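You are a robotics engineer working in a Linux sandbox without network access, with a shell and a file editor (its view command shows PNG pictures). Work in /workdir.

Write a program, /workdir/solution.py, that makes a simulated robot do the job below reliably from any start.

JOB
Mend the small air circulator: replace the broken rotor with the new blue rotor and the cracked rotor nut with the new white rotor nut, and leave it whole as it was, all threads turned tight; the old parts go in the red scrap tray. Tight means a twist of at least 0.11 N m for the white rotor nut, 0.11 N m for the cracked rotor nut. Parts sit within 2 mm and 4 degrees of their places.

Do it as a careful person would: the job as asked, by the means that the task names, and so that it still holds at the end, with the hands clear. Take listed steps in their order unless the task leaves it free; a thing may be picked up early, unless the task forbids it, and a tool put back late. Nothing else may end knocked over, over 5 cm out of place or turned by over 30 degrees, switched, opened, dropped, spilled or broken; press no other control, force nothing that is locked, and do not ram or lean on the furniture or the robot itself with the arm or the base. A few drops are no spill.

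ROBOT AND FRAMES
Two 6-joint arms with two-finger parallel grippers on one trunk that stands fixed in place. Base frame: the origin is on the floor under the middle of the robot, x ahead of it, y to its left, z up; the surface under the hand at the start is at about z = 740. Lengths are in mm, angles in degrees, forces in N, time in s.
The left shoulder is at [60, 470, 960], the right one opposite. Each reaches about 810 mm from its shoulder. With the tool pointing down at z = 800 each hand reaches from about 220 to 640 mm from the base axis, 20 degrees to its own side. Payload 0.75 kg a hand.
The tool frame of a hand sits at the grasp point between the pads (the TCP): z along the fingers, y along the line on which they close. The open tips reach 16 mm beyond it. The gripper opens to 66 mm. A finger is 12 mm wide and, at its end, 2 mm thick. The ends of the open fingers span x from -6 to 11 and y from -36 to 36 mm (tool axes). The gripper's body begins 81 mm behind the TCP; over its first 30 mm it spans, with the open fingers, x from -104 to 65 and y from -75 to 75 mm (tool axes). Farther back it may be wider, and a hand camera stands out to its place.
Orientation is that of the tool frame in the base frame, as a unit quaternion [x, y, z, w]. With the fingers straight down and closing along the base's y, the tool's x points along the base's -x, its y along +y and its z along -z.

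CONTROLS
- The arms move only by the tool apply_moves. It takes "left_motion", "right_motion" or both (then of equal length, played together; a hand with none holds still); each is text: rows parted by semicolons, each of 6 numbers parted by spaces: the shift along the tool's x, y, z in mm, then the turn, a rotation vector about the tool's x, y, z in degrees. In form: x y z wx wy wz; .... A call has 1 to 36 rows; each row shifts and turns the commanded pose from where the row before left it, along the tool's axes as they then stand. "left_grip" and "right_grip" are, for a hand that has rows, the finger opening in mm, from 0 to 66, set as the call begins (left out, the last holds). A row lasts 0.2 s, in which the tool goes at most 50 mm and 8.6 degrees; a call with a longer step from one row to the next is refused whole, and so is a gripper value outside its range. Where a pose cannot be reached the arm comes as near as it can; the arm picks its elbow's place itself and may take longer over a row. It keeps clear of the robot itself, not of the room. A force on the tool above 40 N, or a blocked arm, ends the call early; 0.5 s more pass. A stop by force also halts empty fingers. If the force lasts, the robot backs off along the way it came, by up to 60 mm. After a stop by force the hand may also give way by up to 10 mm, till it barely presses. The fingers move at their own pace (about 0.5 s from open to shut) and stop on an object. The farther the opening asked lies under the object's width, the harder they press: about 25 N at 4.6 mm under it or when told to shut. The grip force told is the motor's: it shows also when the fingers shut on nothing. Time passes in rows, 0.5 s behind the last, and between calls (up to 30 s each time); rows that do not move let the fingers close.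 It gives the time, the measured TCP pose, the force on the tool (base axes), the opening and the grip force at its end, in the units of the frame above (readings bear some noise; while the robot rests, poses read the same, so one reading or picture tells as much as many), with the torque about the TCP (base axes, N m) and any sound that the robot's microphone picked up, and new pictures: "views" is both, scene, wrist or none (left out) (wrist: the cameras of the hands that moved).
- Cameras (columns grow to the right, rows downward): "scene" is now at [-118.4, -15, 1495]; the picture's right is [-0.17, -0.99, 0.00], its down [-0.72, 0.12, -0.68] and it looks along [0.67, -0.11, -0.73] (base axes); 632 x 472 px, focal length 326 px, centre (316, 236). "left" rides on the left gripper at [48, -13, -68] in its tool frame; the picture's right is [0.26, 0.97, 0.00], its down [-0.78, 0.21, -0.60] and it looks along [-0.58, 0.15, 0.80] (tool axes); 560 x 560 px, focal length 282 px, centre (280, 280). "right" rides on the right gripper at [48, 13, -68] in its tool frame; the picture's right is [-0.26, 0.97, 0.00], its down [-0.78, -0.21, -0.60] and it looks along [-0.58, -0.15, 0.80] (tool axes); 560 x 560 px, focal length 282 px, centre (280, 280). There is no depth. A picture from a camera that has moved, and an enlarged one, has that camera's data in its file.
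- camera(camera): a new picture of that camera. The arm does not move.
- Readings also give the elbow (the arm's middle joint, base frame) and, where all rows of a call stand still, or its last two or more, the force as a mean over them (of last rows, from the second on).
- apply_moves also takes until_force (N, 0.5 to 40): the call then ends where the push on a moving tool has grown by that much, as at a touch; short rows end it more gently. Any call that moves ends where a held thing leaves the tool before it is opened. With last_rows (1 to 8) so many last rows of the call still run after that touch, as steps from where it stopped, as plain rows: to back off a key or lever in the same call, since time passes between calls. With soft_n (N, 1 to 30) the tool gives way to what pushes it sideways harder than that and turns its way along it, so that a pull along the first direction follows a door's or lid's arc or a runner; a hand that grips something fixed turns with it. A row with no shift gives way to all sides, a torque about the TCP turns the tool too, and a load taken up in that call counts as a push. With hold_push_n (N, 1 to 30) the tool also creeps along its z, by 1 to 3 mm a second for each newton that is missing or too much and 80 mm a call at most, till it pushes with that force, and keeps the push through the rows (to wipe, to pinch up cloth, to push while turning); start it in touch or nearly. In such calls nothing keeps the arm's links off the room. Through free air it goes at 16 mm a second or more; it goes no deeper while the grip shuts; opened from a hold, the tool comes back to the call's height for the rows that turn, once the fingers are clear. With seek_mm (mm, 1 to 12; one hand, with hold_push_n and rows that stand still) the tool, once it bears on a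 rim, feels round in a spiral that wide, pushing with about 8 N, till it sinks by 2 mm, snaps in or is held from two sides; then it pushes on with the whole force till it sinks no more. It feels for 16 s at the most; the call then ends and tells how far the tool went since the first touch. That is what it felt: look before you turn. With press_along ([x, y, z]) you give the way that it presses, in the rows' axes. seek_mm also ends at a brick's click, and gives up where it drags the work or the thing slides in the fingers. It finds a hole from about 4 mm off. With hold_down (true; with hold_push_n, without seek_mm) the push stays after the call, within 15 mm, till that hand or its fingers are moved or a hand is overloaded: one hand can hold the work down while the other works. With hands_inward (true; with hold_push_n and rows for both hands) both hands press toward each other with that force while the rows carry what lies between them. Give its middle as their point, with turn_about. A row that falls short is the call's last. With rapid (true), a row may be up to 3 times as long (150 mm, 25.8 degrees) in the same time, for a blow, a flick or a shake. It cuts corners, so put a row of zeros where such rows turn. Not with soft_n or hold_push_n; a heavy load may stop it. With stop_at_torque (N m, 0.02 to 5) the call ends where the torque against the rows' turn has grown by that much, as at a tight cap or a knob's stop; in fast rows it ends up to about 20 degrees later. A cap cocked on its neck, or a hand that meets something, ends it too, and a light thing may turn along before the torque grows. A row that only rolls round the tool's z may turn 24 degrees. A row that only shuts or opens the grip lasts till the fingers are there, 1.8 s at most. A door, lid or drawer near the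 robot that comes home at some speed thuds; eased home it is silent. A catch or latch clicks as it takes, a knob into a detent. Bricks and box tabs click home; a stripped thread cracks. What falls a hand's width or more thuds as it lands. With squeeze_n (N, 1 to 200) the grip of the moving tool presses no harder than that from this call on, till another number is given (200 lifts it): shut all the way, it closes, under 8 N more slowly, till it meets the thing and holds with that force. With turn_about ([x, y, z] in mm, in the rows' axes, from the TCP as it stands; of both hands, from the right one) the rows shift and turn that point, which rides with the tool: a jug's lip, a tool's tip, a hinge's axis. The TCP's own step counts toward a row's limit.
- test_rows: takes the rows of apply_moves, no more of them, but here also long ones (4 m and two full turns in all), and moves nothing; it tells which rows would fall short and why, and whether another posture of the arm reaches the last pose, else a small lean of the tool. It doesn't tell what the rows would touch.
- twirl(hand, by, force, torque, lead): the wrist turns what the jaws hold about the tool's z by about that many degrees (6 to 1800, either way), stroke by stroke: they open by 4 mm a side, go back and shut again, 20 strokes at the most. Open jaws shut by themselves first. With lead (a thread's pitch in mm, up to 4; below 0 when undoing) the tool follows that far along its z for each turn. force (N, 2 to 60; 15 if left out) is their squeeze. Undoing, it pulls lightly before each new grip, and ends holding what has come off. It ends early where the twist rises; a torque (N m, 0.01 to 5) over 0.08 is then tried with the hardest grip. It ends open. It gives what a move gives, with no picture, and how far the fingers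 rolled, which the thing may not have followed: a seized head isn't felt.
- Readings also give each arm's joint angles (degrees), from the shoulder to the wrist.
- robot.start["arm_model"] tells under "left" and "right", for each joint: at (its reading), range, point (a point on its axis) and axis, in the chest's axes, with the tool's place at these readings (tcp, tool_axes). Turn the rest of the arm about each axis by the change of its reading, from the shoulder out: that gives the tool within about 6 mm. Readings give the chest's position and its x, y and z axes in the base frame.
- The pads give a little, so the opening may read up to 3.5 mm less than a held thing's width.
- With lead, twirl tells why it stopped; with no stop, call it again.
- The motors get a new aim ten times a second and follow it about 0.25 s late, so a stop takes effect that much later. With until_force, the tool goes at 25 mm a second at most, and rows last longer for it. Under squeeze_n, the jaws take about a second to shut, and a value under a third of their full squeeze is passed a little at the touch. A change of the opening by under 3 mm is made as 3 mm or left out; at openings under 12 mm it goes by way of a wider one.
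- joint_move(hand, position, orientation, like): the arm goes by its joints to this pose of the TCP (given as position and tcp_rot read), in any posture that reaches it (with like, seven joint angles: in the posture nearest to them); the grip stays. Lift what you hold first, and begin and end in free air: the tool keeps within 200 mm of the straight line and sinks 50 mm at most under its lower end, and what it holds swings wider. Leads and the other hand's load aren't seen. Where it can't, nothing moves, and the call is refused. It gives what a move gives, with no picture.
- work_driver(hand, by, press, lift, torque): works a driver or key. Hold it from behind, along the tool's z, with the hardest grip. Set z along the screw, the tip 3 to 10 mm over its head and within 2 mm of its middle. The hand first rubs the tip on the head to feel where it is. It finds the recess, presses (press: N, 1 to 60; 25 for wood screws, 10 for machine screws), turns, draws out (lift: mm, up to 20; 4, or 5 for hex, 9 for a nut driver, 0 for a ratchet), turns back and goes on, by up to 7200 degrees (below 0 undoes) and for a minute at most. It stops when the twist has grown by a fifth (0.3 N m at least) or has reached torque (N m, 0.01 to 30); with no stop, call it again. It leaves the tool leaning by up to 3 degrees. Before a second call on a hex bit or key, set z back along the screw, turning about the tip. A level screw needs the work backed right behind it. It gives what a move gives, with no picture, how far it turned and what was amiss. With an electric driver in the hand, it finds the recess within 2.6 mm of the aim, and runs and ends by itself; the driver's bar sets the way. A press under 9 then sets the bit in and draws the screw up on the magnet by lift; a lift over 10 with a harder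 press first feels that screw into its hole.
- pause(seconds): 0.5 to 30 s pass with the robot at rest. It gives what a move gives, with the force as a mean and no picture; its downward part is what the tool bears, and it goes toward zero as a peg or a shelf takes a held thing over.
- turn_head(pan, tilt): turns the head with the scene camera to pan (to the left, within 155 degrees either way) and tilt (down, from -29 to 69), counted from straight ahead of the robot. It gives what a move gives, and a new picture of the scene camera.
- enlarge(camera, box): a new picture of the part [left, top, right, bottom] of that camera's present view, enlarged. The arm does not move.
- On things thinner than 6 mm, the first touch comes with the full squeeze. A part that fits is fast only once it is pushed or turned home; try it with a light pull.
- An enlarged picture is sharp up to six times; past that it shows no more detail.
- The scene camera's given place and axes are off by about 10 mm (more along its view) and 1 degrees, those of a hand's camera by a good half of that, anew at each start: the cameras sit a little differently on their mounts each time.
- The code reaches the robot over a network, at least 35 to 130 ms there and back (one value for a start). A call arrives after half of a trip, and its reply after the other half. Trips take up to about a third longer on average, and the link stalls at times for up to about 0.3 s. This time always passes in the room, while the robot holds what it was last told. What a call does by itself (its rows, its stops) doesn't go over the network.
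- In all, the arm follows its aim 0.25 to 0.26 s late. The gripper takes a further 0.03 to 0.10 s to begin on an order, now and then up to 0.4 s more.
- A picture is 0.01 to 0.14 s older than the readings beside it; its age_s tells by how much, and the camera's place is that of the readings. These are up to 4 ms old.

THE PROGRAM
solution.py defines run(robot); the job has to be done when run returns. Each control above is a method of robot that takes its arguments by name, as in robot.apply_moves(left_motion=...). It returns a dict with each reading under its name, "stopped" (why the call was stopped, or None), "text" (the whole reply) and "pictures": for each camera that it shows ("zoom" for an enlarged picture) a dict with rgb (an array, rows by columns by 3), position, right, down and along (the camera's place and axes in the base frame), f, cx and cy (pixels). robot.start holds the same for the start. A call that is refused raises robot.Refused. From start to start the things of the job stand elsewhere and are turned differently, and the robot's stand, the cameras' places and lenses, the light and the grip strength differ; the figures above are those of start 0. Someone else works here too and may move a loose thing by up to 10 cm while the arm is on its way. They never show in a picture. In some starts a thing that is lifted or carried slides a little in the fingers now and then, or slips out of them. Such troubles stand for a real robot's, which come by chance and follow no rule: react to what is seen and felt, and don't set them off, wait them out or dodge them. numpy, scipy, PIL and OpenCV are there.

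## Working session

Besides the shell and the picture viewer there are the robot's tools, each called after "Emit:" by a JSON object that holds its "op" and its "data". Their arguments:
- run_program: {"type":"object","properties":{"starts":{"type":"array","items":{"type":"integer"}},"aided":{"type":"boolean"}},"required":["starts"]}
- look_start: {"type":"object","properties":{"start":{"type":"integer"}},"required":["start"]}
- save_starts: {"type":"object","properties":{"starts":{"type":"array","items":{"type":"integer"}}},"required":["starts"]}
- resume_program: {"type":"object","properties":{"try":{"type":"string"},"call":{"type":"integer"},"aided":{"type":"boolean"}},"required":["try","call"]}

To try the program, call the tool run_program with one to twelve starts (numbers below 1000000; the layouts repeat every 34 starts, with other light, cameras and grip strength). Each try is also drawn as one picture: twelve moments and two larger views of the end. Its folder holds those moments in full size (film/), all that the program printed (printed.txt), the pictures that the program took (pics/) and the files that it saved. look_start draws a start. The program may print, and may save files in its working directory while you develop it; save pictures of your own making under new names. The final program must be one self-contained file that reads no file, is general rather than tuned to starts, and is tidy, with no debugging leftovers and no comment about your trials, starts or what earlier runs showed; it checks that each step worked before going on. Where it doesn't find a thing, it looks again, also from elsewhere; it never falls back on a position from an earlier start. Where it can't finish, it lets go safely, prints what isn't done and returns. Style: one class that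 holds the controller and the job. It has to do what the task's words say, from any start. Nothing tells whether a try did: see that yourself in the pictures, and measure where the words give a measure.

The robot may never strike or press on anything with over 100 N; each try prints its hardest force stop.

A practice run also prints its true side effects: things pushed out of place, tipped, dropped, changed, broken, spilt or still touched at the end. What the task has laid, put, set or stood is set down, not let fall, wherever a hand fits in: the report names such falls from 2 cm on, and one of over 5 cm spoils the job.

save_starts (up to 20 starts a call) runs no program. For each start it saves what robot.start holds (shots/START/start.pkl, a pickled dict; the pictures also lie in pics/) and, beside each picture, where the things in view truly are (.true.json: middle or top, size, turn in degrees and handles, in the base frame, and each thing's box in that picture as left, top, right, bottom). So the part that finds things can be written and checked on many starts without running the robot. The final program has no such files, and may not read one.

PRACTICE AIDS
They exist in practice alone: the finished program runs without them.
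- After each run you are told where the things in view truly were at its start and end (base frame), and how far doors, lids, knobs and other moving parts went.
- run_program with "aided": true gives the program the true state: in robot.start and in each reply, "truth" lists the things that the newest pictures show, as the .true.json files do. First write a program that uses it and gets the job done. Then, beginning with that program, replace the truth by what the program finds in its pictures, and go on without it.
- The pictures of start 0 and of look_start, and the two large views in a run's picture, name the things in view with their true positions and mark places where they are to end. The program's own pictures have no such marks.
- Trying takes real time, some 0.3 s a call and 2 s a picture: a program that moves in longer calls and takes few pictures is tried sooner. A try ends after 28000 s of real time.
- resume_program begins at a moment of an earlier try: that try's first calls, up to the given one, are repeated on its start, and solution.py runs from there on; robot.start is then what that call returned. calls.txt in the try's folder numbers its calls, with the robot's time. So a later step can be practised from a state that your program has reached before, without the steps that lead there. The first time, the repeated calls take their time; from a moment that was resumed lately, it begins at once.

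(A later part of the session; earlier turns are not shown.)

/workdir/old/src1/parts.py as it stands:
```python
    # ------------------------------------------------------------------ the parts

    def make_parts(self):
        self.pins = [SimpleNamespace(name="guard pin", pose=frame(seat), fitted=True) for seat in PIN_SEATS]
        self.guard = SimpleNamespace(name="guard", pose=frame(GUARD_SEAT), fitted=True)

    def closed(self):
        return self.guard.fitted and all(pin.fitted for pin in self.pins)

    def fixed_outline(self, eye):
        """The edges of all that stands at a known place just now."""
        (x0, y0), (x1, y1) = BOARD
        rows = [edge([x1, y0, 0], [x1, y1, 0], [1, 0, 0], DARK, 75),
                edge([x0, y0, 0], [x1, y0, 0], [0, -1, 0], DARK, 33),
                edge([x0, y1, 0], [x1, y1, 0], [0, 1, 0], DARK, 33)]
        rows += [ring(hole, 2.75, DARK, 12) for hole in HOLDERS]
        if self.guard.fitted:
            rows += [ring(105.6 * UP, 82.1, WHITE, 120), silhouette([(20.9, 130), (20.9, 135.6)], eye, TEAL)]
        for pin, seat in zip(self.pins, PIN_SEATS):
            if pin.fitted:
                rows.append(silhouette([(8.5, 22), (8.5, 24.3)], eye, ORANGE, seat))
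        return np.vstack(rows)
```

```bash
cd /workdir && cat src/parts.py
```

```text
    # ------------------------------------------------------------------ the things

    @staticmethod
    def make_thing(name, outline, pitch, state="fixed", seat=None, level=0, turns=(0,), grain=1.0, **sizes):
        """A thing that can be found by its outline, searched in steps of its pitch and at these turns.

        A part also has a radius, a height, the width and height of its grip, a seat in the fan
        the height over that seat at which it enters it, and how far in it must be to have found its way.
        """
        return SimpleNamespace(name=name, outline=outline, pitch=pitch, state=state, seat=seat, level=level,
                               turns=turns, grain=grain, pose=frame(level * UP), proud=0, refuted=[], **sizes)

    def make_parts(self):
        make = self.make_thing
        nut = dict(pitch=2.5, seat=100 * UP, grain=3, radius=14, height=18, width=24.2, grip=5, entry=10, bite=1.8,
                   pinch=0)
        rotor = dict(pitch=4, seat=72 * UP, turns=range(-36, 36, 6), radius=63, height=28, width=30.8, grip=18,
                     entry=38, bite=4, pinch=1.5)
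        self.fan = make("fan", self.fan_outline, 2, radius=101)
        self.lugs = make("lugs", self.lug_outline, 1.5)
        self.holders = [make("pin holder", holder_outline, 1, grain=1.5, radius=16) for _ in HOLDERS]
        for holder, place in zip(self.holders, HOLDERS):
            holder.pose = frame(place)
        self.tray = make("scrap tray", tray_outline, 8, "missing", turns=range(-90, 90, 6), grain=2.5, radius=85)
        self.pins = [make("guard pin", partial(silhouette, PIN, RED), 1.5, "fitted", lug + 93 * UP, grain=1.5,
                          radius=9, height=25, width=14.6, grip=16.5, entry=11, bite=7, pinch=1.5, latched=True)
                     for lug in LUGS]
        self.guard = make("guard", self.guard_outline, 3, "fitted", 94 * UP,
                          radius=101, height=42, width=40.7, grip=33, entry=7, bite=4.2, pinch=1.5)
        self.old_nut = make("cracked rotor nut", lambda eye: self.nut_outline(self.old_nut, RED, eye), state="fitted", **nut)
        self.new_nut = make("white rotor nut", lambda eye: self.nut_outline(self.new_nut, WHITE, eye), state="missing", **nut)
        self.old_rotor = make("broken rotor", partial(rotor_outline, YELLOW), state="fitted", **rotor)
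        self.new_rotor = make("blue rotor", partial(rotor_outline, BLUE), state="missing", **rotor)
        self.parts = [*self.pins, self.guard, self.old_nut, self.old_rotor, self.new_nut, self.new_rotor]
        self.follow_fan()

    def fan_outline(self, eye):
        if self.guard.state != "fitted":
            return np.vstack([rim_outline(100, 2.9), ring(100 * UP, 74.9, DARK, 60)])
        rows = rim_outline(104.2, 3.35)
        for pin, lug in zip(self.pins, LUGS):
            if pin.state == "fitted":
                head = far_side(ring(lug + 115.9 * UP, 8.5, ORANGE, 40), eye)
                rows = np.vstack([rows[norm((rows[:, :3] - lug)[:, :2], axis=1) > 13], head])
        return rows

    def lug_outline(self, eye):
        rows = self.fan_outline(eye)
        return rows[norm(rows[:, :2], axis=1) > 83]

    def guard_outline(self, eye):
        """The hub; in the hand also the rim, which is hard to tell from the pale table."""
        hub = far_side(ring(40.2 * UP, 20.9, TEAL, 60), eye)
        return np.vstack([hub, rim_outline(10.2, 3.35)]) if self.guard.state == "held" else hub

    @staticmethod
    def nut_outline(nut, colour, eye):
        """In the hand's shade a nut's own colour doesn't stand out."""
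        return silhouette(NUT, ANY if nut.state == "held" else colour, eye)

    def seat_of(self, part):
        return carry(self.fan.pose, part.seat)

    def follow_fan(self):
        for part in self.parts:
            if part.state == "fitted":
                part.pose, part.level = self.fan.pose @ frame(part.seat + part.proud * UP), part.seat[2] + part.proud

    def locate(self, view, thing, span):
        """Measure a standing thing within span of where it is believed to be. Tells whether it is there."""
        pose = upright(np.r_[thing.pose[:2, 3], thing.level], turn_of(thing.pose))
        pose = self.scan(view, thing, pose, span, thing.turns)[1]
        relative = inv(view.pose) @ pose
        distance = norm(carry(relative, thing.outline(inv(relative)[:3, 3])[:, :3]), axis=1).mean()
        doubt = 1 if view.camera == "right" else 3
        turn = 4 if len(thing.turns) > 1 else 1.5 if thing is self.fan else 0.01
        result = self.match(view, relative, thing.outline, [4, 4, 0.8 * doubt, 0.3 * doubt, 0.3 * doubt, turn],
                            max(4, 1.5 * thing.pitch * view.focal / distance), grain=thing.grain)
        found = result.hits >= 15 and result.share > 0.55 and result.odds < 25
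        if found:
            thing.pose = view.pose @ result.pose
        if thing is self.fan:
            self.follow_fan()
        return found

    def sight(self, arm, thing, span=10):
        """Take a picture from the hand and locate the thing in it."""
        view = self.look(arm, thing.pose[:3, 3] + 10 * UP if thing.radius < 20 else None)
        if arm.held:
            relative = inv(self.lens(arm, arm.fit)) @ arm.held.in_hand
            self.hide(view, carry(relative, arm.held.outline(inv(relative)[:3, 3])[:, :3]))
        return self.locate(view, thing, span)

    def confirm(self, arm, thing, span=14):
        if not self.sight(arm, thing, span):
            raise Setback("the %s isn't seen where it should be" % thing.name)

    def survey(self):
        """Measure the fan from above its middle, where both lugs show."""
        arm, pose = self.right, aim(self.fan.pose[:3, 3], turn_of(self.fan.pose))
        self.park(self.left)
        self.travel(arm, self.raised(arm, pose, 175 if self.guard.state == "fitted" else 158))
        view = self.look(arm)
        self.locate(view, self.fan, 24)
        self.fan.pose = self.scan(view, self.lugs, self.fan.pose, 0, range(-35, 36))[1]
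        if not self.locate(view, self.fan, 2):
            raise Setback("the fan isn't seen where it should be")

    def measure_hold(self, arm):
        """Measure how the held part sits in the fingers. Tells whether it was seen."""
        part = arm.held
        view = self.look(arm, carry(self.tool(arm), self.pinch(part)) if part.radius < 20 else None)
        pinch = inv(part.in_hand) @ frame(self.pinch(part))
        jacobian = slopes(lambda x: step_of(pinch @ nudge(x) @ inv(pinch)), np.zeros(6))[1]
        spread = jacobian @ np.diag(np.square([2, 0.5, 2, 0.7, 3, 3 if part.radius > 20 else 1])) @ jacobian.T
        relative = inv(self.lens(arm, arm.fit)) @ part.in_hand
        starts = [(2, 0), (5, 0), (10, 0)] + [(4, turn) for turn in (-3, 3) if part is self.guard]
        result = max((self.match(view, relative, part.outline, spread * reach / 2, reach * view.focal / 110,
                                 np.eye(6)[5] * turn, part.grain) for reach, turn in starts),
                     key=lambda result: result.hits - result.odds)
        seen = result.hits >= 15 and result.share > 0.6
        if seen:
            part.in_hand = self.lens(arm, arm.fit) @ result.pose
        return seen

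    def lose(self, arm):
        """The held part is gone from the fingers: expect it straight below."""
        part, arm.held = arm.held, None
        pose = self.tool(arm) @ part.in_hand
        part.state, part.level = "loose", self.floor(pose[:2, 3])
        if part in self.pins and norm(HOLDERS[:, :2] - pose[:2, 3], axis=1).min() < 4 and pose[2, 3] < 14:
            part.state, part.level = "stowed", 1
        if norm(self.seat_of(part)[:2] - pose[:2, 3]) < 6:
            part.state = "fitted"
        part.pose = upright(np.r_[pose[:2, 3], part.level], turn_of(pose))
        self.follow_fan()
        raise Setback("the %s slipped out of the fingers" % part.name)

    def search(self, thing):
        """Look for a missing thing all over the board: with the head first, then also from the hands."""
        for arm in self.arms:
            self.park(arm)
        views = [self.overview()]
        for arm, y in [(self.right, -190), (self.right, 30), (self.left, 250)] if thing.refuted else ():
            if arm.views and not arm.held:
                self.travel(arm, self.outlook(arm, np.array([-20.0, y, 0]), 0, 5, 240), grip=66)
                views.append(self.look(arm))
                self.park(arm)
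        finds = [self.scan(view, thing, upright([x, y, self.floor([x, y])], turn_of(thing.pose)), 45, thing.turns[::2])
                 for view in views for x in range(-160, 121, 70) for y in range(-490, 421, 70)]
        finds = [(score, pose) for score, pose in finds if norm((pose - self.fan.pose)[:2, 3]) > 95
                 and all(norm(pose[:2, 3] - place) > 15 for place in thing.refuted[1:])]
        score, pose = max(finds, key=lambda find: find[0])
        if score < 0.3:
            thing.refuted.append(self.fan.pose[:2, 3])
            raise Setback("the %s isn't seen" % thing.name)
        thing.pose, thing.level, thing.state = pose, self.floor(pose[:2, 3]), "loose"

    @staticmethod
    def floor(place):
        """The height of the board at this place, or that of the table beside it."""
        return 0 if (BOARD[0] < place[:2]).all() and (place[:2] < BOARD[1]).all() else GUARD_REST[2]

    # ------------------------------------------------------------------ planning

    @staticmethod
    def pinch(part):
        """The point between the pads that lies on the held part's axis."""
        return np.array([part.pinch, 0, 11.0])

    def grip_pose(self, part, place, heading, lean):
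        """The tool's pose for holding the part upright with its foot at the place."""
        height = part.grip + 8 * np.sin(np.radians(lean)) + 5 * np.cos(np.radians(lean))
        return aim(place + height * UP, heading, lean) @ frame(-self.pinch(part))

    @staticmethod
    def carry_pose(part, target, heading):
        """The tool's pose that stands the held part at the target; without a heading, turned like it, too."""
        tool = inv(part.in_hand)
        if heading is None:
            return target @ tool
        return upright(target[:3, 3], heading + 90 - bearing(tool[:3, 1])) @ tool

    def bulk(self, but):
        """Upright cylinders round all that stands about, but for one part."""
        rows = [np.c_[carry(self.fan.pose, FAN_BULK[:, :3] * [1, 1, 0])[:, :2], FAN_BULK[:, 2:]],
                [[x, y, 16, 12] for x, y, _ in HOLDERS]]
        rows += [[[*part.pose[:2, 3], part.radius, part.level + part.height]] for part in self.parts
                 if part is not but and (part.state in ("loose", "stowed") or part.state == "fitted" == self.guard.state)]
        return np.vstack(rows)

    def clearance(self, arm, part, pose):
        """How far the open hand keeps from the tray's rim and from all else at this pose."""
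        fingers = mirrored(FINGER_CORNERS + [0, part.width / 2 + 7, 0])
        points = carry(pose, np.vstack([fingers, mirrored(BODY_CORNERS), carry(arm.lens, CAMERA_CORNERS)]))
        bulk = self.bulk(part)
        beside = norm(points[:, None, :2] - bulk[:, :2], axis=2) - bulk[:, 2]
        return min(points[len(fingers):, 2].min() - 27, np.maximum(beside - 2, points[:, 2:] - bulk[:, 3]).min())

    def heading_for(self, arm, part, place, lean):
        """The most fitting heading at which the arm can hold the part at this place and above it, or None."""
        best = self.azimuth(arm, place)
        if part is self.guard:
            headings = [turn_of(self.fan.pose) if place[2] > 50 else 0 if part.state != "loose" else turn_of(part.pose)]
        elif part in self.pins and place[2] > 50:
            headings = np.linspace(turn_of(self.fan.pose), best, 5)
        else:
            headings = best + np.array(sorted(range(-120, 121, 15), key=abs))
        poses = [self.grip_pose(part, place, heading, lean) for heading in headings]
        rooms = [10 if place[2] > 50 else min(self.clearance(arm, part, pose), 10) for pose in poses]
        for k in sorted(range(len(poses)), key=lambda k: 0.4 * k - rooms[k]):
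            if rooms[k] > 3 and all(self.joints_for(arm, shifted(poses[k], lift * UP), 10) is not None
                                    for lift in (part.entry + 20, 0)):
                return headings[k]
        return None

    def plan(self, arm, part, places, leans=range(0, 51, 5)):
        """The least lean at which the arm can hold the part at all these places, with a heading for each."""
        for lean in leans:
            headings = [self.heading_for(arm, part, place, lean) for place in places]
            if None not in headings:
                return SimpleNamespace(lean=lean, headings=headings)
        return None

    def relay_spot(self, part):
        """A free spot on the board that both arms reach, with the fingers as upright as may be."""
        bulk = self.bulk(part)
        spots = [np.array([x, y, 0.0]) for x in range(-160, -50, 10) for y in range(-100, 300, 10)]
        spots.sort(key=lambda spot: max(norm(spot - self.mount(arm)[:3, 3]) for arm in self.arms))
        for margin, leans in ((20, (0, 10)), (20, (20,)), (10, (0, 10, 20, 30, 40))):
            for spot in spots:
                room = min((norm(bulk[:, :2] - spot[:2], axis=1) - bulk[:, 2]).min(),
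                           (np.abs(carry(inv(self.tray.pose), spot)[:2]) - TRAY).max())
                if room > part.radius + margin and all(self.plan(arm, part, [spot], leans) for arm in self.arms):
                    return spot
        raise Setback("no room to pass the %s from hand to hand" % part.name)
```

```bash
cd /workdir && cat src/job.py; cat mk.sh dev/tail.py dev/res.py dev/y2.py dev/w3.py; cat show.sh f.sh
```

```text
    # ------------------------------------------------------------------ handling

    def approach(self, arm, part, heading, lean):
        """Look at the part from just above, and bring the open fingers round it."""
        for _ in range(3):
            place = part.pose[:3, 3]
            pose = self.grip_pose(part, place, heading, lean)
            self.travel(arm, self.raised(arm, pose, pose[2, 3] + HOVER), grip=part.width + 14)
            if part.state == "fitted":
                self.confirm(arm, self.fan)
            if not self.sight(arm, part, 5 if part.state == "fitted" else 30):
                part.state = "missing"
                part.refuted.append(place[:2])
                raise Setback("the %s isn't where it was seen" % part.name)
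            if norm(part.pose[:3, 3] - place) < 10:
                break
        part.refuted.clear()
        pose = self.grip_pose(part, part.pose[:3, 3], heading, lean)
        if part.level < 50 and self.clearance(arm, part, pose) < 2:
            raise Setback("there is no room for the hand at the %s" % part.name)
        if not self.move(arm, pose) or norm(self.settle(arm, self.pinch(part), carry(pose, self.pinch(part)), 1, 4)) > 4:
            raise Setback("the fingers met something on the way to the %s" % part.name)
        self.relax(arm)

    def shut_on(self, arm, part):
        self.set_grip(arm, 0)
        if abs(arm.gap - part.width) > 2.8:
            self.set_grip(arm, part.width + 14)
            raise Setback("the fingers didn't close on the %s" % part.name)

    def take_over(self, arm, part):
        """Note that the part now rides with the hand, midway between the pads."""
        part.in_hand = inv(self.tool(arm)) @ part.pose
        part.in_hand[1, 3] -= carry(part.in_hand, (part.grip + 5) * UP)[1]
        arm.held, part.state = part, "held"

    def pick(self, arm, part, plan):
        lift = part.entry + 15 if part.state in ("fitted", "stowed") else 15
        self.approach(arm, part, plan.headings[0], plan.lean)
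        if part in self.pins:
            self.take_pin(arm, part)
        else:
            self.shut_on(arm, part)
            self.take_over(arm, part)
        self.rise(arm, lift)

    def take_pin(self, arm, pin):
        """Take a pin under its collar, and ease it up without tipping the light fan.

        Fingers that shut with their tips pressed on the lug squeeze the collar upward, out of the catch.
        """
        point, state = self.pinch(pin), pin.state
        place = carry(self.tool(arm), point)
        for push in (8, 12, 16) if pin.latched else (4,):
            self.set_grip(arm, pin.width + 5)
            self.lower(arm, point, place[2] - 9, push)
            self.sound, low = "", carry(self.tool(arm), point)
            self.shut_on(arm, pin)
            pin.pose = shifted(pin.pose, UP)
            self.take_over(arm, pin)
            for pull in range(0, push + 1, 2):
                self.creep(arm, point, low + 5 * UP, -pull)
                pin.latched = pin.latched and "pop" not in self.sound or "snap" in self.sound
                if carry(self.tool(arm), point)[2] > low[2] + 3:
                    break
            if not pin.latched:
                return
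            self.lower(arm, point, low[2], 3)
            arm.held, pin.state, pin.pose = None, state, shifted(pin.pose, -UP)
        raise Setback("the guard pin doesn't come loose")

    def release(self, arm, state, level):
        part, arm.held = arm.held, None
        pose = self.tool(arm) @ part.in_hand
        part.pose, part.level, part.state = upright(np.r_[pose[:2, 3], level], turn_of(pose)), level, state
        self.set_grip(arm, part.width + 14)
        self.follow_fan()
        self.rise(arm, part.height - part.grip + 10)

    def set_down(self, arm, target, heading, state="loose"):
        part = arm.held
        self.travel(arm, shifted(self.carry_pose(part, target, heading), 30 * UP))
        self.measure_hold(arm)
        self.move(arm, shifted(self.carry_pose(part, target, heading), -0.5 * UP), pace=10, free=False)
        self.release(arm, state, target[2, 3])

    def insert(self, arm, host, seat, heading):
        """Bring the held part into its seat in the host. Where it is blocked, tap on the likeliest untried place."""
        part = arm.held
        self.travel(arm, shifted(self.carry_pose(part, host.pose @ frame(seat), heading), (part.entry + 15) * UP))
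        if not self.measure_hold(arm):
            raise Setback("the %s isn't seen in the fingers" % part.name)
        if part is not self.guard:
            self.confirm(arm, host, 8)
        foot, mouth = part.in_hand[:3, 3], carry(host.pose, seat + part.entry * UP)
        self.move(arm, shifted(self.carry_pose(part, host.pose @ frame(seat), heading), (part.entry + 6) * UP))
        slant = self.slant(arm, foot)
        places = np.array([[x, y, 0] for x in range(-12, 13) for y in range(-12, 13)]) / 3
        odds = np.exp(-norm(places, axis=1) ** 2 / 3.5)
        for _ in range(7):
            offset = places[(np.exp(-norm(places[:, None] - places, axis=2) ** 4) @ odds).argmax()]
            self.settle(arm, foot, mouth + offset + 3.5 * slant, 0.45, 8)
            landing = carry(self.tool(arm), foot) - mouth
            if self.lower(arm, foot, mouth[2] - 1.5, 3, slant) < mouth[2] + 1:
                self.lower(arm, foot, mouth[2] - part.bite - 2.5, 3)
            if part is self.guard:
                self.rock(arm, 2)
                self.lower(arm, foot, seat[2] - 2, 4)
            rim = carry(self.tool(arm) @ part.in_hand, LUGS * (part is self.guard))
            if rim[:, 2].max() < mouth[2] - part.bite or part is self.new_nut and self.holds_fast(arm):
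                return
            odds *= 1 - 0.85 * np.exp(-norm(places - landing + landing[2] * slant, axis=1) ** 4)
            here = carry(self.tool(arm), foot)
            self.creep(arm, foot, here + (mouth[2] + 3.5 - here[2]) * slant)
        raise Setback("the %s doesn't go into its place" % part.name)

    def holds_fast(self, arm):
        """Pull lightly on the held part. Tells whether it stayed; otherwise the hand is a little higher now."""
        foot = arm.held.in_hand[:3, 3]
        low = carry(self.tool(arm), foot)
        for pull in (0, 2, 4):
            self.creep(arm, foot, low + 5 * UP, -pull)
            if carry(self.tool(arm), foot)[2] > low[2] + 2.8:
                return False
        self.relax(arm)
        return True

    def need(self, arm, part, places, leans=range(0, 51, 5)):
        plan = self.plan(arm, part, places, leans)
        if plan is None:
            raise Setback("the %s hand finds no way to hold the %s" % (arm.name, part.name))
        self.park(self.left if arm is self.right else self.right)
        return plan

    def carry_to(self, arm, part, place):
        """Pick the part up unless it is in the hand. Gives the heading for holding it at the place."""
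        if arm.held is not part:
            if part.state == "missing":
                self.search(part)
            plan = self.need(arm, part, [part.pose[:3, 3], place])
            part.lean = plan.lean
            self.pick(arm, part, plan)
        return self.need(arm, part, [place], [part.lean]).headings[0]

    def bring_within_reach(self, arm, part, place, leans):
        """Have a part stand where this arm can pick it up for the place, moving it with either arm if need be."""
        if part.state == "missing":
            self.search(part)
        if arm.held is part and not self.plan(arm, part, [place], [part.lean]):
            carrier = arm
        elif arm.held is part or part.state != "held" and self.plan(arm, part, [part.pose[:3, 3], place], leans):
            return
        else:
            plans = [(plan.lean, k) for k, other in enumerate(self.arms)
                     if (plan := self.plan(other, part, [part.pose[:3, 3]]))]
            carrier = next((other for other in self.arms if other.held is part), None)
            if carrier is None and not plans:
                raise Setback("neither hand can get at the %s" % part.name)
            carrier = carrier or self.arms[min(plans)[1]]
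        spot = self.relay_spot(part)
        self.set_down(carrier, frame(spot), self.carry_to(carrier, part, spot))

    # ------------------------------------------------------------------ the nuts

    def sweep(self, nut):
        """The lean, and the first and last heading of the widest stroke that the arm can make on the shaft."""
        arm, place = self.right, self.seat_of(nut)
        middle = self.azimuth(arm, place)
        for lean, half in ((0, 135), (8, 75), (16, 55)):
            if all(self.joints_for(arm, self.grip_pose(nut, place + 12 * UP, middle + turn, lean), 4) is not None
                   for turn in (-half, 0, half)):
                return lean, middle - half, middle + half
        raise Setback("the shaft is out of reach")

    def twist(self, part, start, end, lean, push=0, pace=21, shift=np.zeros(3)):
        """Turn the hand about the part's axis from one heading to another, taking that axis along by a shift."""
        arm, count = self.right, int(max(abs(end - start), norm(shift)) / pace) + 2
        path = [self.joints_for(arm, self.grip_pose(part, part.pose[:3, 3] + share * shift, start + share * (end - start), lean))
                for share in np.linspace(0, 1, count)]
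        if any(q is None for q in path):
            raise Setback("the %s is out of reach" % part.name)
        path = np.array(path[:1] * (2 if push else 0) + path) + (arm.q - path[0]) * [1, 1, 1, 1, 1, 0]
        if not self.follow(arm, path, wound=self.winding(arm, self.pinch(part), push), rapid=True):
            raise Setback("the hand was stopped at the %s" % part.name)

    def swing_back(self, nut, start, end, lean):
        """Let go of the nut, turn the open hand back and centre it for the next stroke."""
        arm, point = self.right, self.pinch(nut)
        self.relax(arm)
        self.set_grip(arm, nut.width + 14)
        self.twist(nut, start, end, lean)
        self.sight(arm, self.fan, 6)
        self.settle(arm, point, carry(self.grip_pose(nut, nut.pose[:3, 3], end, lean), point), 0.8, 4)
        self.relax(arm)

    def follow_thread(self, nut, turn):
        nut.proud = np.clip(nut.proud + turn / 360 * THREAD_PITCH, 0, THREAD_LENGTH)
        self.follow_fan()

    def wrench(self, nut, turn, push):
        """Turn the nut a little while pressing the fan down. Gives how far the fan turned along."""
        arm, (lean, first, last) = self.right, self.sweep(nut)
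        start, before = (first + last - turn) / 2, turn_of(self.fan.pose)
        self.approach(arm, nut, start, lean)
        self.shut_on(arm, nut)
        self.twist(nut, start, start + turn, lean, push, pace=4)
        self.relax(arm)
        self.set_grip(arm, nut.width + 14)
        self.survey()
        return wrapped(turn_of(self.fan.pose) - before)

    def unscrew(self):
        arm, nut = self.right, self.old_nut
        if nut.state != "fitted":
            return
        self.survey()
        for push in (10, 16, 22) if nut.proud == 0 else ():
            turned = self.wrench(nut, 28, push)
            if turned < 8:
                break
            self.wrench(nut, -turned, 0)
        lean, first, last = self.sweep(nut)
        self.approach(arm, nut, first, lean)
        turns = nut.proud / THREAD_PITCH
        while turns < 2 * THREAD_LENGTH / THREAD_PITCH:
            self.shut_on(arm, nut)
            self.twist(nut, first, last, lean, 8)
            self.follow_thread(nut, last - first)
            turns += (last - first) / 360
            if turns > THREAD_LENGTH / THREAD_PITCH + 0.7 and self.comes_off(nut, lean):
                return
            self.swing_back(nut, last, first, lean)
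        raise Setback("the cracked nut doesn't come off")

    def comes_off(self, nut, lean):
        """Lift the gripped nut a little, and keep it if the fan stays behind."""
        arm, low = self.right, self.tool(self.right)
        self.take_over(arm, nut)
        self.rise(arm, 10)
        if self.tool(arm)[2, 3] > low[2, 3] + 5 and self.sight(arm, self.fan, 4):
            nut.lean = lean
            self.rise(arm, 12)
            return True
        self.move(arm, low, free=False)
        arm.held, nut.state = None, "fitted"
        return False

    def screw_on(self):
        """Run the white nut down till its twist shows it tight, and find it tight again under a new grip."""
        arm, nut = self.right, self.new_nut
        self.survey()
        lean, first, last = self.sweep(nut)
        self.approach(arm, nut, last, lean)
        tight = False
        for _ in range(int(10 * 360 / (last - first))):
            self.shut_on(arm, nut)
            end = first
            if nut.proud - (last - first) / 360 * THREAD_PITCH > 0.5:
                self.turn_down(nut, last, first, lean, 21)
            else:
                was_tight = tight
                end, tight = self.feel_down(nut, last, first, lean, 3 if tight else 10)
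                if was_tight and tight and last - end < 40:
                    self.relax(arm)
                    self.set_grip(arm, nut.width + 14)
                    return
            self.swing_back(nut, end, last, lean)
        raise Setback("the white nut doesn't get tight")

    def turn_down(self, nut, start, end, lean, pace):
        """Turn the nut on with the fan pressed down. Gives its twist beyond the wrist's usual friction."""
        self.twist(nut, start, end, lean, 10, pace)
        self.follow_thread(nut, end - start)
        self.twists.append(self.now["right_ft_torque"][2])
        return self.twists[-1] - np.median(self.twists)

    def feel_down(self, nut, start, end, lean, step):
        """Make a stroke in short steps till the twist is high, or stays raised as the fan slips.

        Gives the last heading, and whether that happened.
        """
        heading, raised = start, 0
        while heading - step >= end:
            twist = self.turn_down(nut, heading, heading - step, lean, 8)
            heading, raised = heading - step, raised + step if twist > TIGHT else 0
            if twist > 1.8 * TIGHT or raised > 22:
                return heading, True
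            step = 3.5 if twist > 0.6 * TIGHT else min(2 * step, 10)
        return heading, False

    # ------------------------------------------------------------------ the steps

    def prepare(self):
        for arm in self.arms:
            self.park(arm)
        if not self.right.views:
            self.find_fan()
            self.calibrate(self.right, RIGHT_OUTLOOKS)
            self.park(self.right)
        if not self.left.views:
            self.calibrate(self.left, LEFT_OUTLOOKS)
        for thing in (self.new_nut, self.new_rotor, self.tray):
            self.search(thing)

    def working_place(self):
        """A pose of the fan in easy reach, with both lugs equally far away, that leaves room at the other parts."""
< truncated lines 308-358 >
...rt, offset):
        arm = self.left
        self.bring_within_reach(arm, part, carry(self.tray.pose, offset), range(0, 36, 5))
        heading = self.carry_to(arm, part, carry(self.tray.pose, offset))
        self.travel(arm, self.raised(arm, self.carry_pose(part, self.tray.pose @ frame(offset), heading), 150))
        if not self.locate(self.overview(), self.tray, 110):
            self.search(self.tray)
            raise Setback("the scrap tray isn't where it was seen")
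        self.set_down(arm, self.tray.pose @ frame(offset), heading, "scrapped")

    def fit_rotor(self):
        arm, rotor = self.right, self.new_rotor
        self.bring_within_reach(arm, rotor, self.seat_of(rotor), range(0, 21, 5))
        heading = self.carry_to(arm, rotor, self.seat_of(rotor))
        self.insert(arm, self.fan, rotor.seat, heading)
        self.move(arm, self.carry_pose(rotor, frame(self.seat_of(rotor)), heading), pace=6, free=False)
        self.release(arm, "fitted", rotor.seat[2])

    def start_nut(self):
        arm, nut = self.right, self.new_nut
        self.bring_within_reach(arm, nut, self.seat_of(nut), range(0, 21, 5))
        heading = self.carry_to(arm, nut, self.seat_of(nut))
        self.insert(arm, self.fan, nut.seat, heading)
        nut.pose = self.tool(arm) @ nut.in_hand
        self.twist(nut, heading, heading - 40, nut.lean, 3, pace=8)
        if not self.holds_fast(arm):
            raise Setback("the white nut doesn't take the thread")
        nut.proud = THREAD_LENGTH - 40 / 360 * THREAD_PITCH
        self.release(arm, "fitted", nut.seat[2])

    def fit_guard(self):
        arm, guard = self.right, self.guard
        if arm.held is not guard:
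            self.survey()
        self.carry_to(arm, guard, self.seat_of(guard))
        self.insert(arm, self.fan, guard.seat, None)
        self.relax(arm)
        self.release(arm, "fitted", guard.seat[2])
        self.survey()

    def fit_pin(self, pin):
        arm = self.right
        if pin.state != "fitted":
            heading = self.carry_to(arm, pin, self.seat_of(pin))
            self.sound = ""
            self.insert(arm, self.fan, pin.seat, heading)
            self.release(arm, "fitted", pin.seat[2])
            pin.latched = "snap" in self.sound
        if not pin.latched:
            self.press_pin(pin)

    def press_pin(self, pin):
        """Press the pin home with the shut fingertips, till its catch is heard."""
        arm, top, tip = self.right, self.seat_of(pin) + 24.5 * UP, np.array([3.0, 0, 16])
        plan = self.need(arm, pin, [self.seat_of(pin)])
        pose = aim(top, plan.headings[0], plan.lean) @ frame(-tip)
        self.travel(arm, self.raised(arm, pose, pose[2, 3] + 14), grip=pin.width + 14)
        self.confirm(arm, self.fan)
        if not self.sight(arm, pin, 4):
            raise Setback("the guard pin isn't seen standing in its lug")
        self.set_grip(arm, 0)
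        self.settle(arm, tip, pin.pose[:3, 3] + 30 * UP, 1, 5)
        self.sound = ""
        for force in (8, 16, 26):
            if "snap" not in self.sound:
                self.lower(arm, tip, top[2] - 4, force)
        pin.latched = "snap" in self.sound
        self.relax(arm)
        self.rise(arm, 20)
        if not pin.latched:
            raise Setback("the guard pin doesn't snap home")

    def steps(self):
        near, far = self.pins
        return [("finding the fan and the parts", self.prepare),
                ("drawing the fan into easy reach", self.draw_fan_near),
                ("drawing the first guard pin", partial(self.draw_pin, near, self.holders[1])),
                ("drawing the second guard pin", partial(self.draw_pin, far, self.holders[0])),
                ("lifting off the guard", self.lay_guard_aside),
                ("unscrewing the cracked nut", self.unscrew),
                ("putting the cracked nut in the tray", partial(self.scrap, self.old_nut, [-75, 0, 4])),
                ("putting the broken rotor in the tray", partial(self.scrap, self.old_rotor, [30, 0, 4])),
                ("fitting the blue rotor", self.fit_rotor),
                ("setting the white nut on the shaft", self.start_nut),
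                ("screwing the white nut tight", self.screw_on),
                ("fitting the guard", self.fit_guard),
                ("fitting the second guard pin", partial(self.fit_pin, far)),
                ("fitting the first guard pin", partial(self.fit_pin, near)),
                ("putting the fan back in its place", partial(self.slide_fan, frame()))]

    def withdraw(self):
        """After a setback, stop pressing and bring both hands clear of the work."""
        for arm in self.arms:
            if self.tool(arm)[2, 3] < 150:
                self.relax(arm)
                if not arm.held and arm.gap > 5:
                    self.set_grip(arm, min(arm.gap + 5, 66))
                self.rise(arm, 40)

    def attempt(self, name, step):
        for _ in range(4):
            try:
                step()
                return True
            except Setback as setback:
                print("While %s: %s." % (name, setback))
                self.withdraw()
        return False
#!/bin/bash
# mk.sh experiment : build a development solution.py
cd /workdir; cat src/head.py src/motion.py src/vision.py src/parts.py $(ls src/job.py 2>/dev/null) dev/tail.py dev/res.py dev/$1.py > solution.py; python3 -m py_compile solution.py

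import pickle, sys, time, traceback, os
np.set_printoptions(precision=1,suppress=True,linewidth=200)
class Logged:
    def __init__(self, robot):
        self._r=robot; self.start=robot.start; self.Refused=robot.Refused
        self.log=[('start',{},self._strip(robot.start),None)]; self.tag=None; self.base=0
    def _strip(self,r):
        d=dict(r)
        if d.get('pictures'): d['pictures']={c:{k:v for k,v in p.items() if k!='rgb'} for c,p in d['pictures'].items()}
        return d
    def n(self): return self.base+len(self.log)-1
    def __getattr__(self,n):
        f=getattr(self._r,n)
        def g(**k):
            r=f(**k); self.log.append((n,k,self._strip(r),self.tag))
            if r.get('stopped'): print('  STOP',self.n(),n,r['stopped'][:110])
            snd=[l for l in r.get('text','').split('\n') if 'sound' in l.lower() or 'heard' in l.lower()]
            if snd: print('  SOUND',self.n(),r.get('heard'))
            return r
        return g
    def save(self): pickle.dump(self.log,open('log.pkl','wb'))
def things(s): return [s.fan,s.tray,*s.holders,*s.parts]
def dump(s,name='state'):
    T=things(s)
    d=dict(head=s.head_error,origin=s.origin,greys=s.greys,true0=s.true0,n=s.robot.n(),arms=[{k:v for k,v in vars(a).items() if k!='held'}|{'held':[i for i,t in enumerate(T) if t is a.held]} for a in s.arms],
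           things=[{k:v for k,v in vars(t).items() if k in('pose','state','level','proud','refuted','in_hand','lean','latched')} for t in T])
    pickle.dump(d,open(name+'.pkl','wb'));print('== dump',name,'call',s.robot.n(),'t',s.now['t'])
def load(s,f):
    d=pickle.load(open('/workdir/runs/'+f+'.pkl','rb'));T=things(s);s.origin,s.greys,s.true0=d['origin'],d['greys'],d['true0']
    s.head_error=d.get('head',np.eye(4))
    if s.robot: s.robot.base=d['n']
    for t,x in zip(T,d['things']): vars(t).update(x)
    for a,x in zip(s.arms,d['arms']): vars(a).update(x);a.wound=x.get('wound',0);a.friction=x.get('friction',FRICTION.copy());a.held=T[x['held'][0]] if x['held'] else None
TN={'guard':'front guard','fan':'small fan body','scrap tray':'red scrap tray'}
def truth(s,name,near=None):
    L=[(np.r_[t['centre'][:2],t['foot_top_z'][0]]-s.true0,t['yaw'],t['tilt']) for t in s.robot.log[-1][2].get('truth',[]) if t['name']==TN.get(name,name) and 'centre' in t]
    if near is not None: L=sorted(L,key=lambda x:norm(x[0]-near))[:1]
    return ' '.join('%s y%d t%d'%(p.round().astype(int).tolist(),y+90,t) for p,y,t in L)
def tr(s,*names):
    s.call('camera',camera='scene');return ' | '.join(n+' '+truth(s,n) for n in names)
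def ps(P): return '%s y%.1f t%.1f'%(P[:3,3],turn_of(P),np.degrees(np.arccos(min(1,P[2,2]))))
def st(s,a,p=np.zeros(3)):
    return '%d pt %s lag %s F %s Mz %.2f gap %.1f'%(s.robot.n(),carry(s.tool(a),p),a.command-s.aim_for(a,a.q),np.array(s.now[a.name+'_wrist_force']),s.now[a.name+'_ft_torque'][2],a.gap)
def spy(s,verbose=True):
    last={};M=Mender
    def match(view,relative,shape,*a,**k):
        r=M.match(s,view,relative,shape,*a,**k);last.update(r=r,view=view,shape=shape,rs=last.get('rs',[])[-3:]+[r]);return r
    def show():
        r=last['r'];return 'h%d s%.2f o%.0f'%(r.hits,r.share,r.odds)
    def save(tag):
        v,r=last['view'],last['r'];im=np.clip(v.image*s.greys[v.camera],0,255)[...,::-1].astype(np.uint8).copy()
        for u in s.project(v,carry(r.pose,last['shape'](inv(r.pose)[:3,3])[:,:3])):
            if abs(u).max()<2000: cv2.circle(im,(int(u[0]),int(u[1])),1,(0,255,0) if s.shown(v,u) else (0,0,255),-1)
        cv2.imwrite('o_%03d_%s.jpg'%(s.robot.n(),tag.replace(' ','_')),im)
        raw=np.clip(v.image*s.greys[v.camera],0,255)[...,::-1].round().astype(np.uint8)
        pickle.dump(dict(view={k:x for k,x in vars(v).items() if k not in('image','hidden')},png=cv2.imencode('.png',raw)[1],hid=cv2.imencode('.png',v.hidden)[1],grey=s.greys[v.camera],tag=tag,pose=r.pose,before=last.get('before')),open('o_%03d.pkl'%s.robot.n(),'wb'))
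    def locate(view,thing,span):
        last['before']=dict(pose=thing.pose,level=thing.level,span=span,states=[p.state for p in s.parts])
        ok=M.locate(s,view,thing,span)
        save(thing.name)
        print('  ',s.robot.n(),'loc' if ok else 'NOLOC',thing.name,show(),ps(view.pose@last['r'].pose),'T',truth(s,thing.name,thing.pose[:3,3]));return ok
    def measure_hold(arm):
        p=arm.held;b=p.in_hand;last['before']=dict(in_hand=b,lens=s.lens(arm,arm.fit),states=[p.state for p in s.parts]);ok=M.measure_hold(s,arm);save('held '+p.name)
        print('  ',s.robot.n(),'hold' if ok else 'NOHOLD',p.name,show(),'d',step_of(p.in_hand@inv(b))[3:],p.in_hand[:3,3]-b[:3,3],ps(s.tool(arm)@p.in_hand),'T',truth(s,p.name,(s.tool(arm)@p.in_hand)[:3,3]));return ok
    def sight_scene(arm,view):
        last['before']=None;ok=M.sight_scene(s,arm,view);save('cal');print('%s%d/%.2f'%('' if ok else 'NO',last['r'].hits,last['r'].share),end=' ');return ok
    def search(t):
        M.search(s,t);print('   search',t.name,ps(t.pose),'T',truth(s,t.name))
    def plan(arm,part,places,leans=range(0,51,5)):
        return M.plan(s,arm,part,places,leans)
    def approach(arm,part,heading,lean):
        print('  ',s.robot.n(),'approach',arm.name,part.name,'hd %.0f lean %d'%(heading,lean));M.approach(s,arm,part,heading,lean)
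    def shut_on(arm,part):
        try: M.shut_on(s,arm,part)
        finally:
            if part.state!='fitted' or 'nut' not in part.name or VERBOSE: print('   shut',st(s,arm,s.pinch(part)))
    def creep(arm,point,goal,push=0):
        r=M.creep(s,arm,point,goal,push)
        if sys._getframe(1).f_code.co_name=='lower': lows.append('%.1f/%.1f'%(carry(s.tool(arm),point)[2],s.now[arm.name+'_wrist_force'][2]))
        elif sys._getframe(1).f_code.co_name!='settle': print('  ',s.robot.n(),'creep',goal,push,'err',carry(s.tool(arm),point)-goal,'Fz',s.now[arm.name+'_wrist_force'][2])
        else: errs.append(carry(s.tool(arm),point)-goal)
        return r
    errs=[];lows=[]
    def lower(arm,point,level,force,way=UP):
        lows.clear();a=carry(s.tool(arm),point);r=M.lower(s,arm,point,level,force,way)
        print('  ',s.robot.n(),'lower',a,'to %.1f/%d:'%(level,force),*lows,carry(s.tool(arm),point)[:2]);return r
    def settle(arm,point,goal,slack=.6,tries=10):
        errs.clear();e0=carry(s.tool(arm),point)-goal;r=M.settle(s,arm,point,goal,slack,tries)
        if slack<.6: print('   settle',e0,len(errs),*errs[-2:],'fr',(arm.friction*100).astype(int))
        return r
    def twist(nut,start,end,lean,push=0,pace=21,*o):
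        r=M.twist(s,nut,start,end,lean,push,pace,*o)
        if s.right.gap<30 and abs(end-start)<11 and s.now['right_ft_torque'][2]<np.median(s.twists+[.08])+.1: print('%.2f'%s.now['right_ft_torque'][2],end=' ')
        elif s.right.gap<30 or nut is s.guard: print('   tw',s.robot.n(),'%.0f'%(end-start),'p%.1f'%nut.proud,carry(s.tool(s.right),s.pinch(nut))-nut.pose[:3,3],'Mz',s.now['right_ft_torque'][2],'j6 %.2f'%((s.right.command-s.right.q)[5]),tr(s,nut.name,'fan') if VERBOSE and 'white' in nut.name else '')
        return r
    def lose(arm):
        print('   LOSE',arm.held.name,ps(s.tool(arm)@arm.held.in_hand));M.lose(s,arm)
    for f in (lose,match,locate,measure_hold,sight_scene,search,approach,shut_on,creep,twist,settle,lower): setattr(s,f.__name__,f)
VERBOSE=False
def go(s,first=0,last=99):
    for k,(name,step) in list(enumerate(s.steps()))[first:last]:
        print('##',k,name)
        def noisy():
            try: step()
            except Setback as e:
                print('  SETBACK',s.robot.n(),[(p.name,p.state,ps(p.pose),truth(s,p.name)) for p in s.parts if p.state=='missing' or p.name in str(e) and 'slipped' in str(e)]);raise
        if not s.attempt(name,noisy): print('GAVE UP');return
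        dump(s,'s%02d'%(k+1))
    for a in s.arms: s.park(a)
def run(robot):
    r=Logged(robot); out=sys.stdout; sys.stdout=open('out.txt','w',buffering=1); t0=time.time()
    try:
        s=Mender(r);spy(s);s.true0=np.array([[*t['centre'][:2],749] for t in s.now.get('truth',[]) if t['name']=='small fan body']+[[0,0,749]])[0]
        main(s)
    except Exception: traceback.print_exc(file=sys.stdout)
    finally: print('real time',round(time.time()-t0),'cpu',round(time.process_time()));r.save(); sys.stdout.close(); sys.stdout=out
import glob
def resume(s):
    """find the dump that matches this moment"""
    if s.now['t']<1: return 0
    L=[]
    for f in sorted(glob.glob('/workdir/runs/*/s[01]*.pkl'))[::-1]:
        d=pickle.load(open(f,'rb'));L.append((abs(d['arms'][1]['q']-s.right.q).max()+abs(d['arms'][0]['q']-s.left.q).max(),len(L),f))
    e,_,f=min(L);print('resumed',f[14:],e)
    if e>2: raise Exception('no dump')
    load(s,f[14:-4]);return int(f[-6:-4])
def main(s):
    go(s,resume(s),LAST)
LAST=14;VERBOSE=False
def main(s):
    s.park(s.left);s.park(s.right);s.find_fan();s.calibrate(s.right,RIGHT_OUTLOOKS);print();s.park(s.right)
    for t in (s.new_nut,s.new_rotor,s.tray): s.search(t)
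    S=s.steps();S=[S[k] for k in (1,2,3,4,11,12,13,14)]
    s.steps=lambda:S
    go(s);print(tr(s,'guard pin','guard','fan'))
#!/bin/bash
for d in /workdir/runs/$1_*; do echo "=== ${d##*/}"; sed 's/lag \[[^]]*\]//; s/  */ /g; s/\[ /[/g' $d/out.txt | grep -v -e '^ File' -e '^ [~^]' -e '^Traceback' -e '^ self\.' -e '^ main(s' -e '^ go(s' -e '^ print(' ${2:+-e "$2"} | cut -c1-${3:-200}; done
#!/bin/bash
# f.sh run from to [width]
echo "=== $1"; sed 's/lag \[[^]]*\]//; s/  */ /g; s/\[ /[/g; s/\(\.[0-9]\)[0-9]\{5,\}/\1/g' /workdir/runs/$1/out.txt | awk "/^## $2 /{p=1} /^## $3 /{p=0} p" | cut -c1-${4:-170}
```

```bash
cd /workdir && sed -n 305,362p src/job.py; cat dev/t_plan.py dev/sub.py dev/lay.py dev/tl.py dev/jl.py; ls dev
```

```text
    def working_place(self):
        """A pose of the fan in easy reach, with both lugs equally far away, that leaves room at the other parts."""
        arm, home = self.right, self.fan.pose
        azimuth, reach = self.azimuth(arm, home[:3, 3]), norm((home - self.mount(arm))[:2, 3])
        for distance in (520, 532, 544, 556):
            place = self.fan.pose = upright(home[:3, 3] - max(reach - distance, 0) * along(azimuth), azimuth)
            self.follow_fan()
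            if (self.plan(arm, self.new_nut, [self.new_nut.pose[:3, 3], self.seat_of(self.new_nut)], (0, 5, 10))
                    and all(self.plan(arm, self.pins[0], [holder + UP], [0]) for holder in HOLDERS)):
                break
        self.fan.pose = home
        self.follow_fan()
        return place

    def slide_fan(self, target):
        """Slide and turn the closed fan on its board by the guard's hub."""
        arm, guard = self.right, self.guard
        for _ in range(4):
            self.survey()
            shift, turn = (target - self.fan.pose)[:3, 3] * [1, 1, 0], turn_of(inv(self.fan.pose) @ target)
            if norm(shift) < 12 and abs(turn) < 7:
                return
            start = self.azimuth(arm, target[:3, 3]) - turn / 2
            leans = [lean for lean in range(0, 41, 4) if all(
                self.joints_for(arm, self.grip_pose(guard, guard.pose[:3, 3] + end * shift, start + end * turn, lean), 25)
                is not None for end in (0, 1))]
            if not leans:
                raise Setback("the fan is out of reach")
            self.approach(arm, guard, start, leans[0])
            self.shut_on(arm, guard)
            in_hand = inv(self.tool(arm)) @ guard.pose
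            self.twist(guard, start, start + turn, leans[0], 2, 4, shift)
            moved = self.tool(arm) @ in_hand
            self.fan.pose = upright(moved[:3, 3] * [1, 1, 0], turn_of(moved @ inv(guard.pose) @ self.fan.pose))
            self.follow_fan()
            self.relax(arm)
            self.set_grip(arm, guard.width + 14)
        raise Setback("the fan doesn't slide to its place")

    def draw_fan_near(self):
        self.slide_fan(self.working_place())

    def draw_pin(self, pin, holder):
        arm = self.right
        heading = self.carry_to(arm, pin, holder.pose[:3, 3] + UP)
        self.insert(arm, holder, UP, heading)
        self.release(arm, "stowed", 1)

    def lay_guard_aside(self):
        self.carry_to(self.right, self.guard, GUARD_REST)
        self.set_down(self.right, frame(GUARD_REST), None)

    def scrap(self, part, offset):
        arm = self.left
        self.bring_within_reach(arm, part, carry(self.tray.pose, offset), range(0, 36, 5))
        heading = self.carry_to(arm, part, carry(self.tray.pose, offset))
        self.travel(arm, self.raised(arm, self.carry_pose(part, self.tray.pose @ frame(offset), heading), 150))
exec(open('/workdir/dev/off.py').read())
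import json
for i in range(34):
    th=[]
    for c in ('scene','left','right'): th+=json.load(open(f'/workdir/shots/{i}/pics/000_{c}.true.json'))['things']
    g=lambda n:[t for t in th if t['name']==n and 'centre' in t][0]
    s=Mender(SimpleNamespace(start=pickle.load(open(f'/workdir/shots/{i}/start.pkl','rb'))))
    s.origin=np.r_[g('small fan body')['centre'][:2],749]
    for t,n in((s.new_nut,'white rotor nut'),(s.new_rotor,'blue rotor'),(s.tray,'red scrap tray')):
        t.pose=upright(np.r_[np.array(g(n)['centre'][:2])-s.origin[:2],0],g(n)['yaw']+90);t.state='loose'
    s.fan.pose=s.working_place();s.follow_fan()
    o='%d R%d drag%d'%(i,norm((s.fan.pose-s.mount(s.right))[:2,3]),norm(s.fan.pose[:2,3]))
    L=lambda d:getattr(d,'lean',None)
    o+=' pins %s'%[L(s.plan(s.right,p,[p.pose[:3,3],h+UP])) for p,h in zip(s.pins,HOLDERS[::-1])]
    o+=' g %s'%L(s.plan(s.right,s.guard,[s.guard.pose[:3,3],GUARD_REST]))
    s.guard.state='loose';s.guard.pose=upright(GUARD_REST);s.guard.level=-9
    for p,h in zip(s.pins,HOLDERS): p.state='stowed';p.pose=frame(h+UP);p.level=1
    o+=' sw%d'%s.sweep(s.old_nut)[0]
    for p in(s.old_nut,s.old_rotor):
        try: sp=s.relay_spot(p);o+=' spot %s %s'%(sp[:2].astype(int),[L(s.plan(a,p,[sp])) for a in s.arms])
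        except Setback: o+=' NOSPOT'
    for p in(s.new_rotor,s.new_nut):
        d=s.plan(s.right,p,[p.pose[:3,3],s.seat_of(p)],range(0,21,5))
        o+=' | '+('direct %d h%d'%(d.lean,d.headings[0]-s.azimuth(s.right,p.pose[:3,3])) if d else 'relay %s'%[L(s.plan(a,p,[p.pose[:3,3]])) for a in s.arms])
        p.state='fitted'
    print(o.replace('  ',' '))
def sub(p,*pairs):
    p='/workdir/src/%s.py'%p if '/' not in p else p
    t=open(p).read()
    for a,b in zip(pairs[::2],pairs[1::2]):
        assert t.count(a)==1,(p,t.count(a),a)
        t=t.replace(a,b)
    open(p,'w').write(t)
import json,numpy as np,pickle
for i in range(34):
    th=[]
    for c in ('scene','left','right'):
        th+=json.load(open(f'shots/{i}/pics/000_{c}.true.json'))['things']
    def g(n):
        for t in th:
            if t['name']==n and 'centre' in t: return t
    s=pickle.load(open(f'shots/{i}/start.pkl','rb'))
    f=np.array(g('small fan body')['centre']);o=''
    for n in ('white rotor nut','blue rotor','red scrap tray','fan parts board'):
        t=g(n)
        if t is None: o+=' None';continue
        p=np.array(t['centre']);o+=' | %s y%d R%d L%d'%((p-f)[:2].astype(int).tolist(),t['yaw'],np.hypot(p[0]-60,p[1]+470),np.hypot(p[0]-60,p[1]-470)) if n!='fan parts board' else ''
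    print(i,f[:2].astype(int).tolist(),g('small fan body')['yaw'],'R%d'%np.hypot(f[0]-60,f[1]+470),o)
"""tl.py run first last [name]: call table"""
import pickle,sys,numpy as np
run,a,b=sys.argv[1],int(sys.argv[2]),int(sys.argv[3]);name=sys.argv[4] if len(sys.argv)>4 else None
L=pickle.load(open('/workdir/runs/%s/log.pkl'%run,'rb'))
base=int(open('/workdir/runs/%s/calls.txt'%run).read().split('\n')[-2].split()[0])-len(L)+1
for i,(n,k,r,_) in enumerate(L):
    if not a<=i+base<=b: continue
    h='left' if 'left_motion' in k else 'right'
    T=[(t['centre'],t['yaw'],t['tilt']) for t in r.get('truth',[]) if t['name']==name and 'centre' in t]
    if h+'_position' in r: print(i+base,r['t'],h[0],k.get(h+'_motion','').count(';')+1,k.get(h+'_grip',''),r[h+'_position'],r[h+'_wrist_force'],'gap',r[h+'_finger_gap'],r[h+'_finger_force'],r.get('heard',''),(r['stopped'] or '')[:50],T)
    else: print(i+base,n,T)
"""jl.py run first last: joint command minus joint, right arm"""
exec(open('/workdir/dev/off.py').read())
np.set_printoptions(precision=2,suppress=True,linewidth=200)
run,a,b=sys.argv[1],int(sys.argv[2]),int(sys.argv[3])
s,L=mk(run);arm=s.right;cmd=None
base=int(open('/workdir/runs/%s/calls.txt'%run).read().split('\n')[-2].split()[0])-len(L)+1
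for i,(n,k,r,_) in enumerate(L):
    if 'right_position' not in r: continue
    q0=arm.q;s.now=r;s.read_arm(arm)
    if n=='joint_move' and k['hand']=='right': cmd=frame(np.array(k['position'])-arm.shoulder,Rotation.from_quat(k['orientation']).as_matrix())
    if 'right_motion' in k and cmd is not None:
        for row in k['right_motion'].split(';'): cmd=cmd@nudge(np.array(row.split(),float))
        if r['stopped']: cmd=s.forward(arm,arm.q)
        if a<=i+base<=b:
            c=s.inverse(arm,cmd,arm.q);print(i+base,k['right_motion'].count(';')+1,'dq',arm.q-q0,'lag',c-arm.q,r['right_wrist_force'],r['right_ft_torque'])
print(arm.q)
a1.py
a2.py
a3.py
a4.py
a5.py
a6.py
a7.py
ba.pkl
ba.py
ba2.pkl
ba2.py
base.py
core0.py
drift.py
e1.py
e2.py
e3.py
e4.py
e5.py
e6.py
fan0.pkl
fan0.py
fing.pkl
fing.py
g1.py
geo.py
he.pkl
jl.py
kin.py
lag.py
lags.npy
lagstat.py
lay.py
logger.py
off.py
rep.py
res.py
sub.py
t.py
t_head.py
t_p4.py
t_plan.py
tail.py
tau.py
tl.py
vis0.py
w1.py
w2.py
w3.py
w4.py
x1.py
x2.py
x3.py
x4.py
x5.py
x6.py
x7.py
x8.py
y1.py
y2.py
y3.py
z1.py
```

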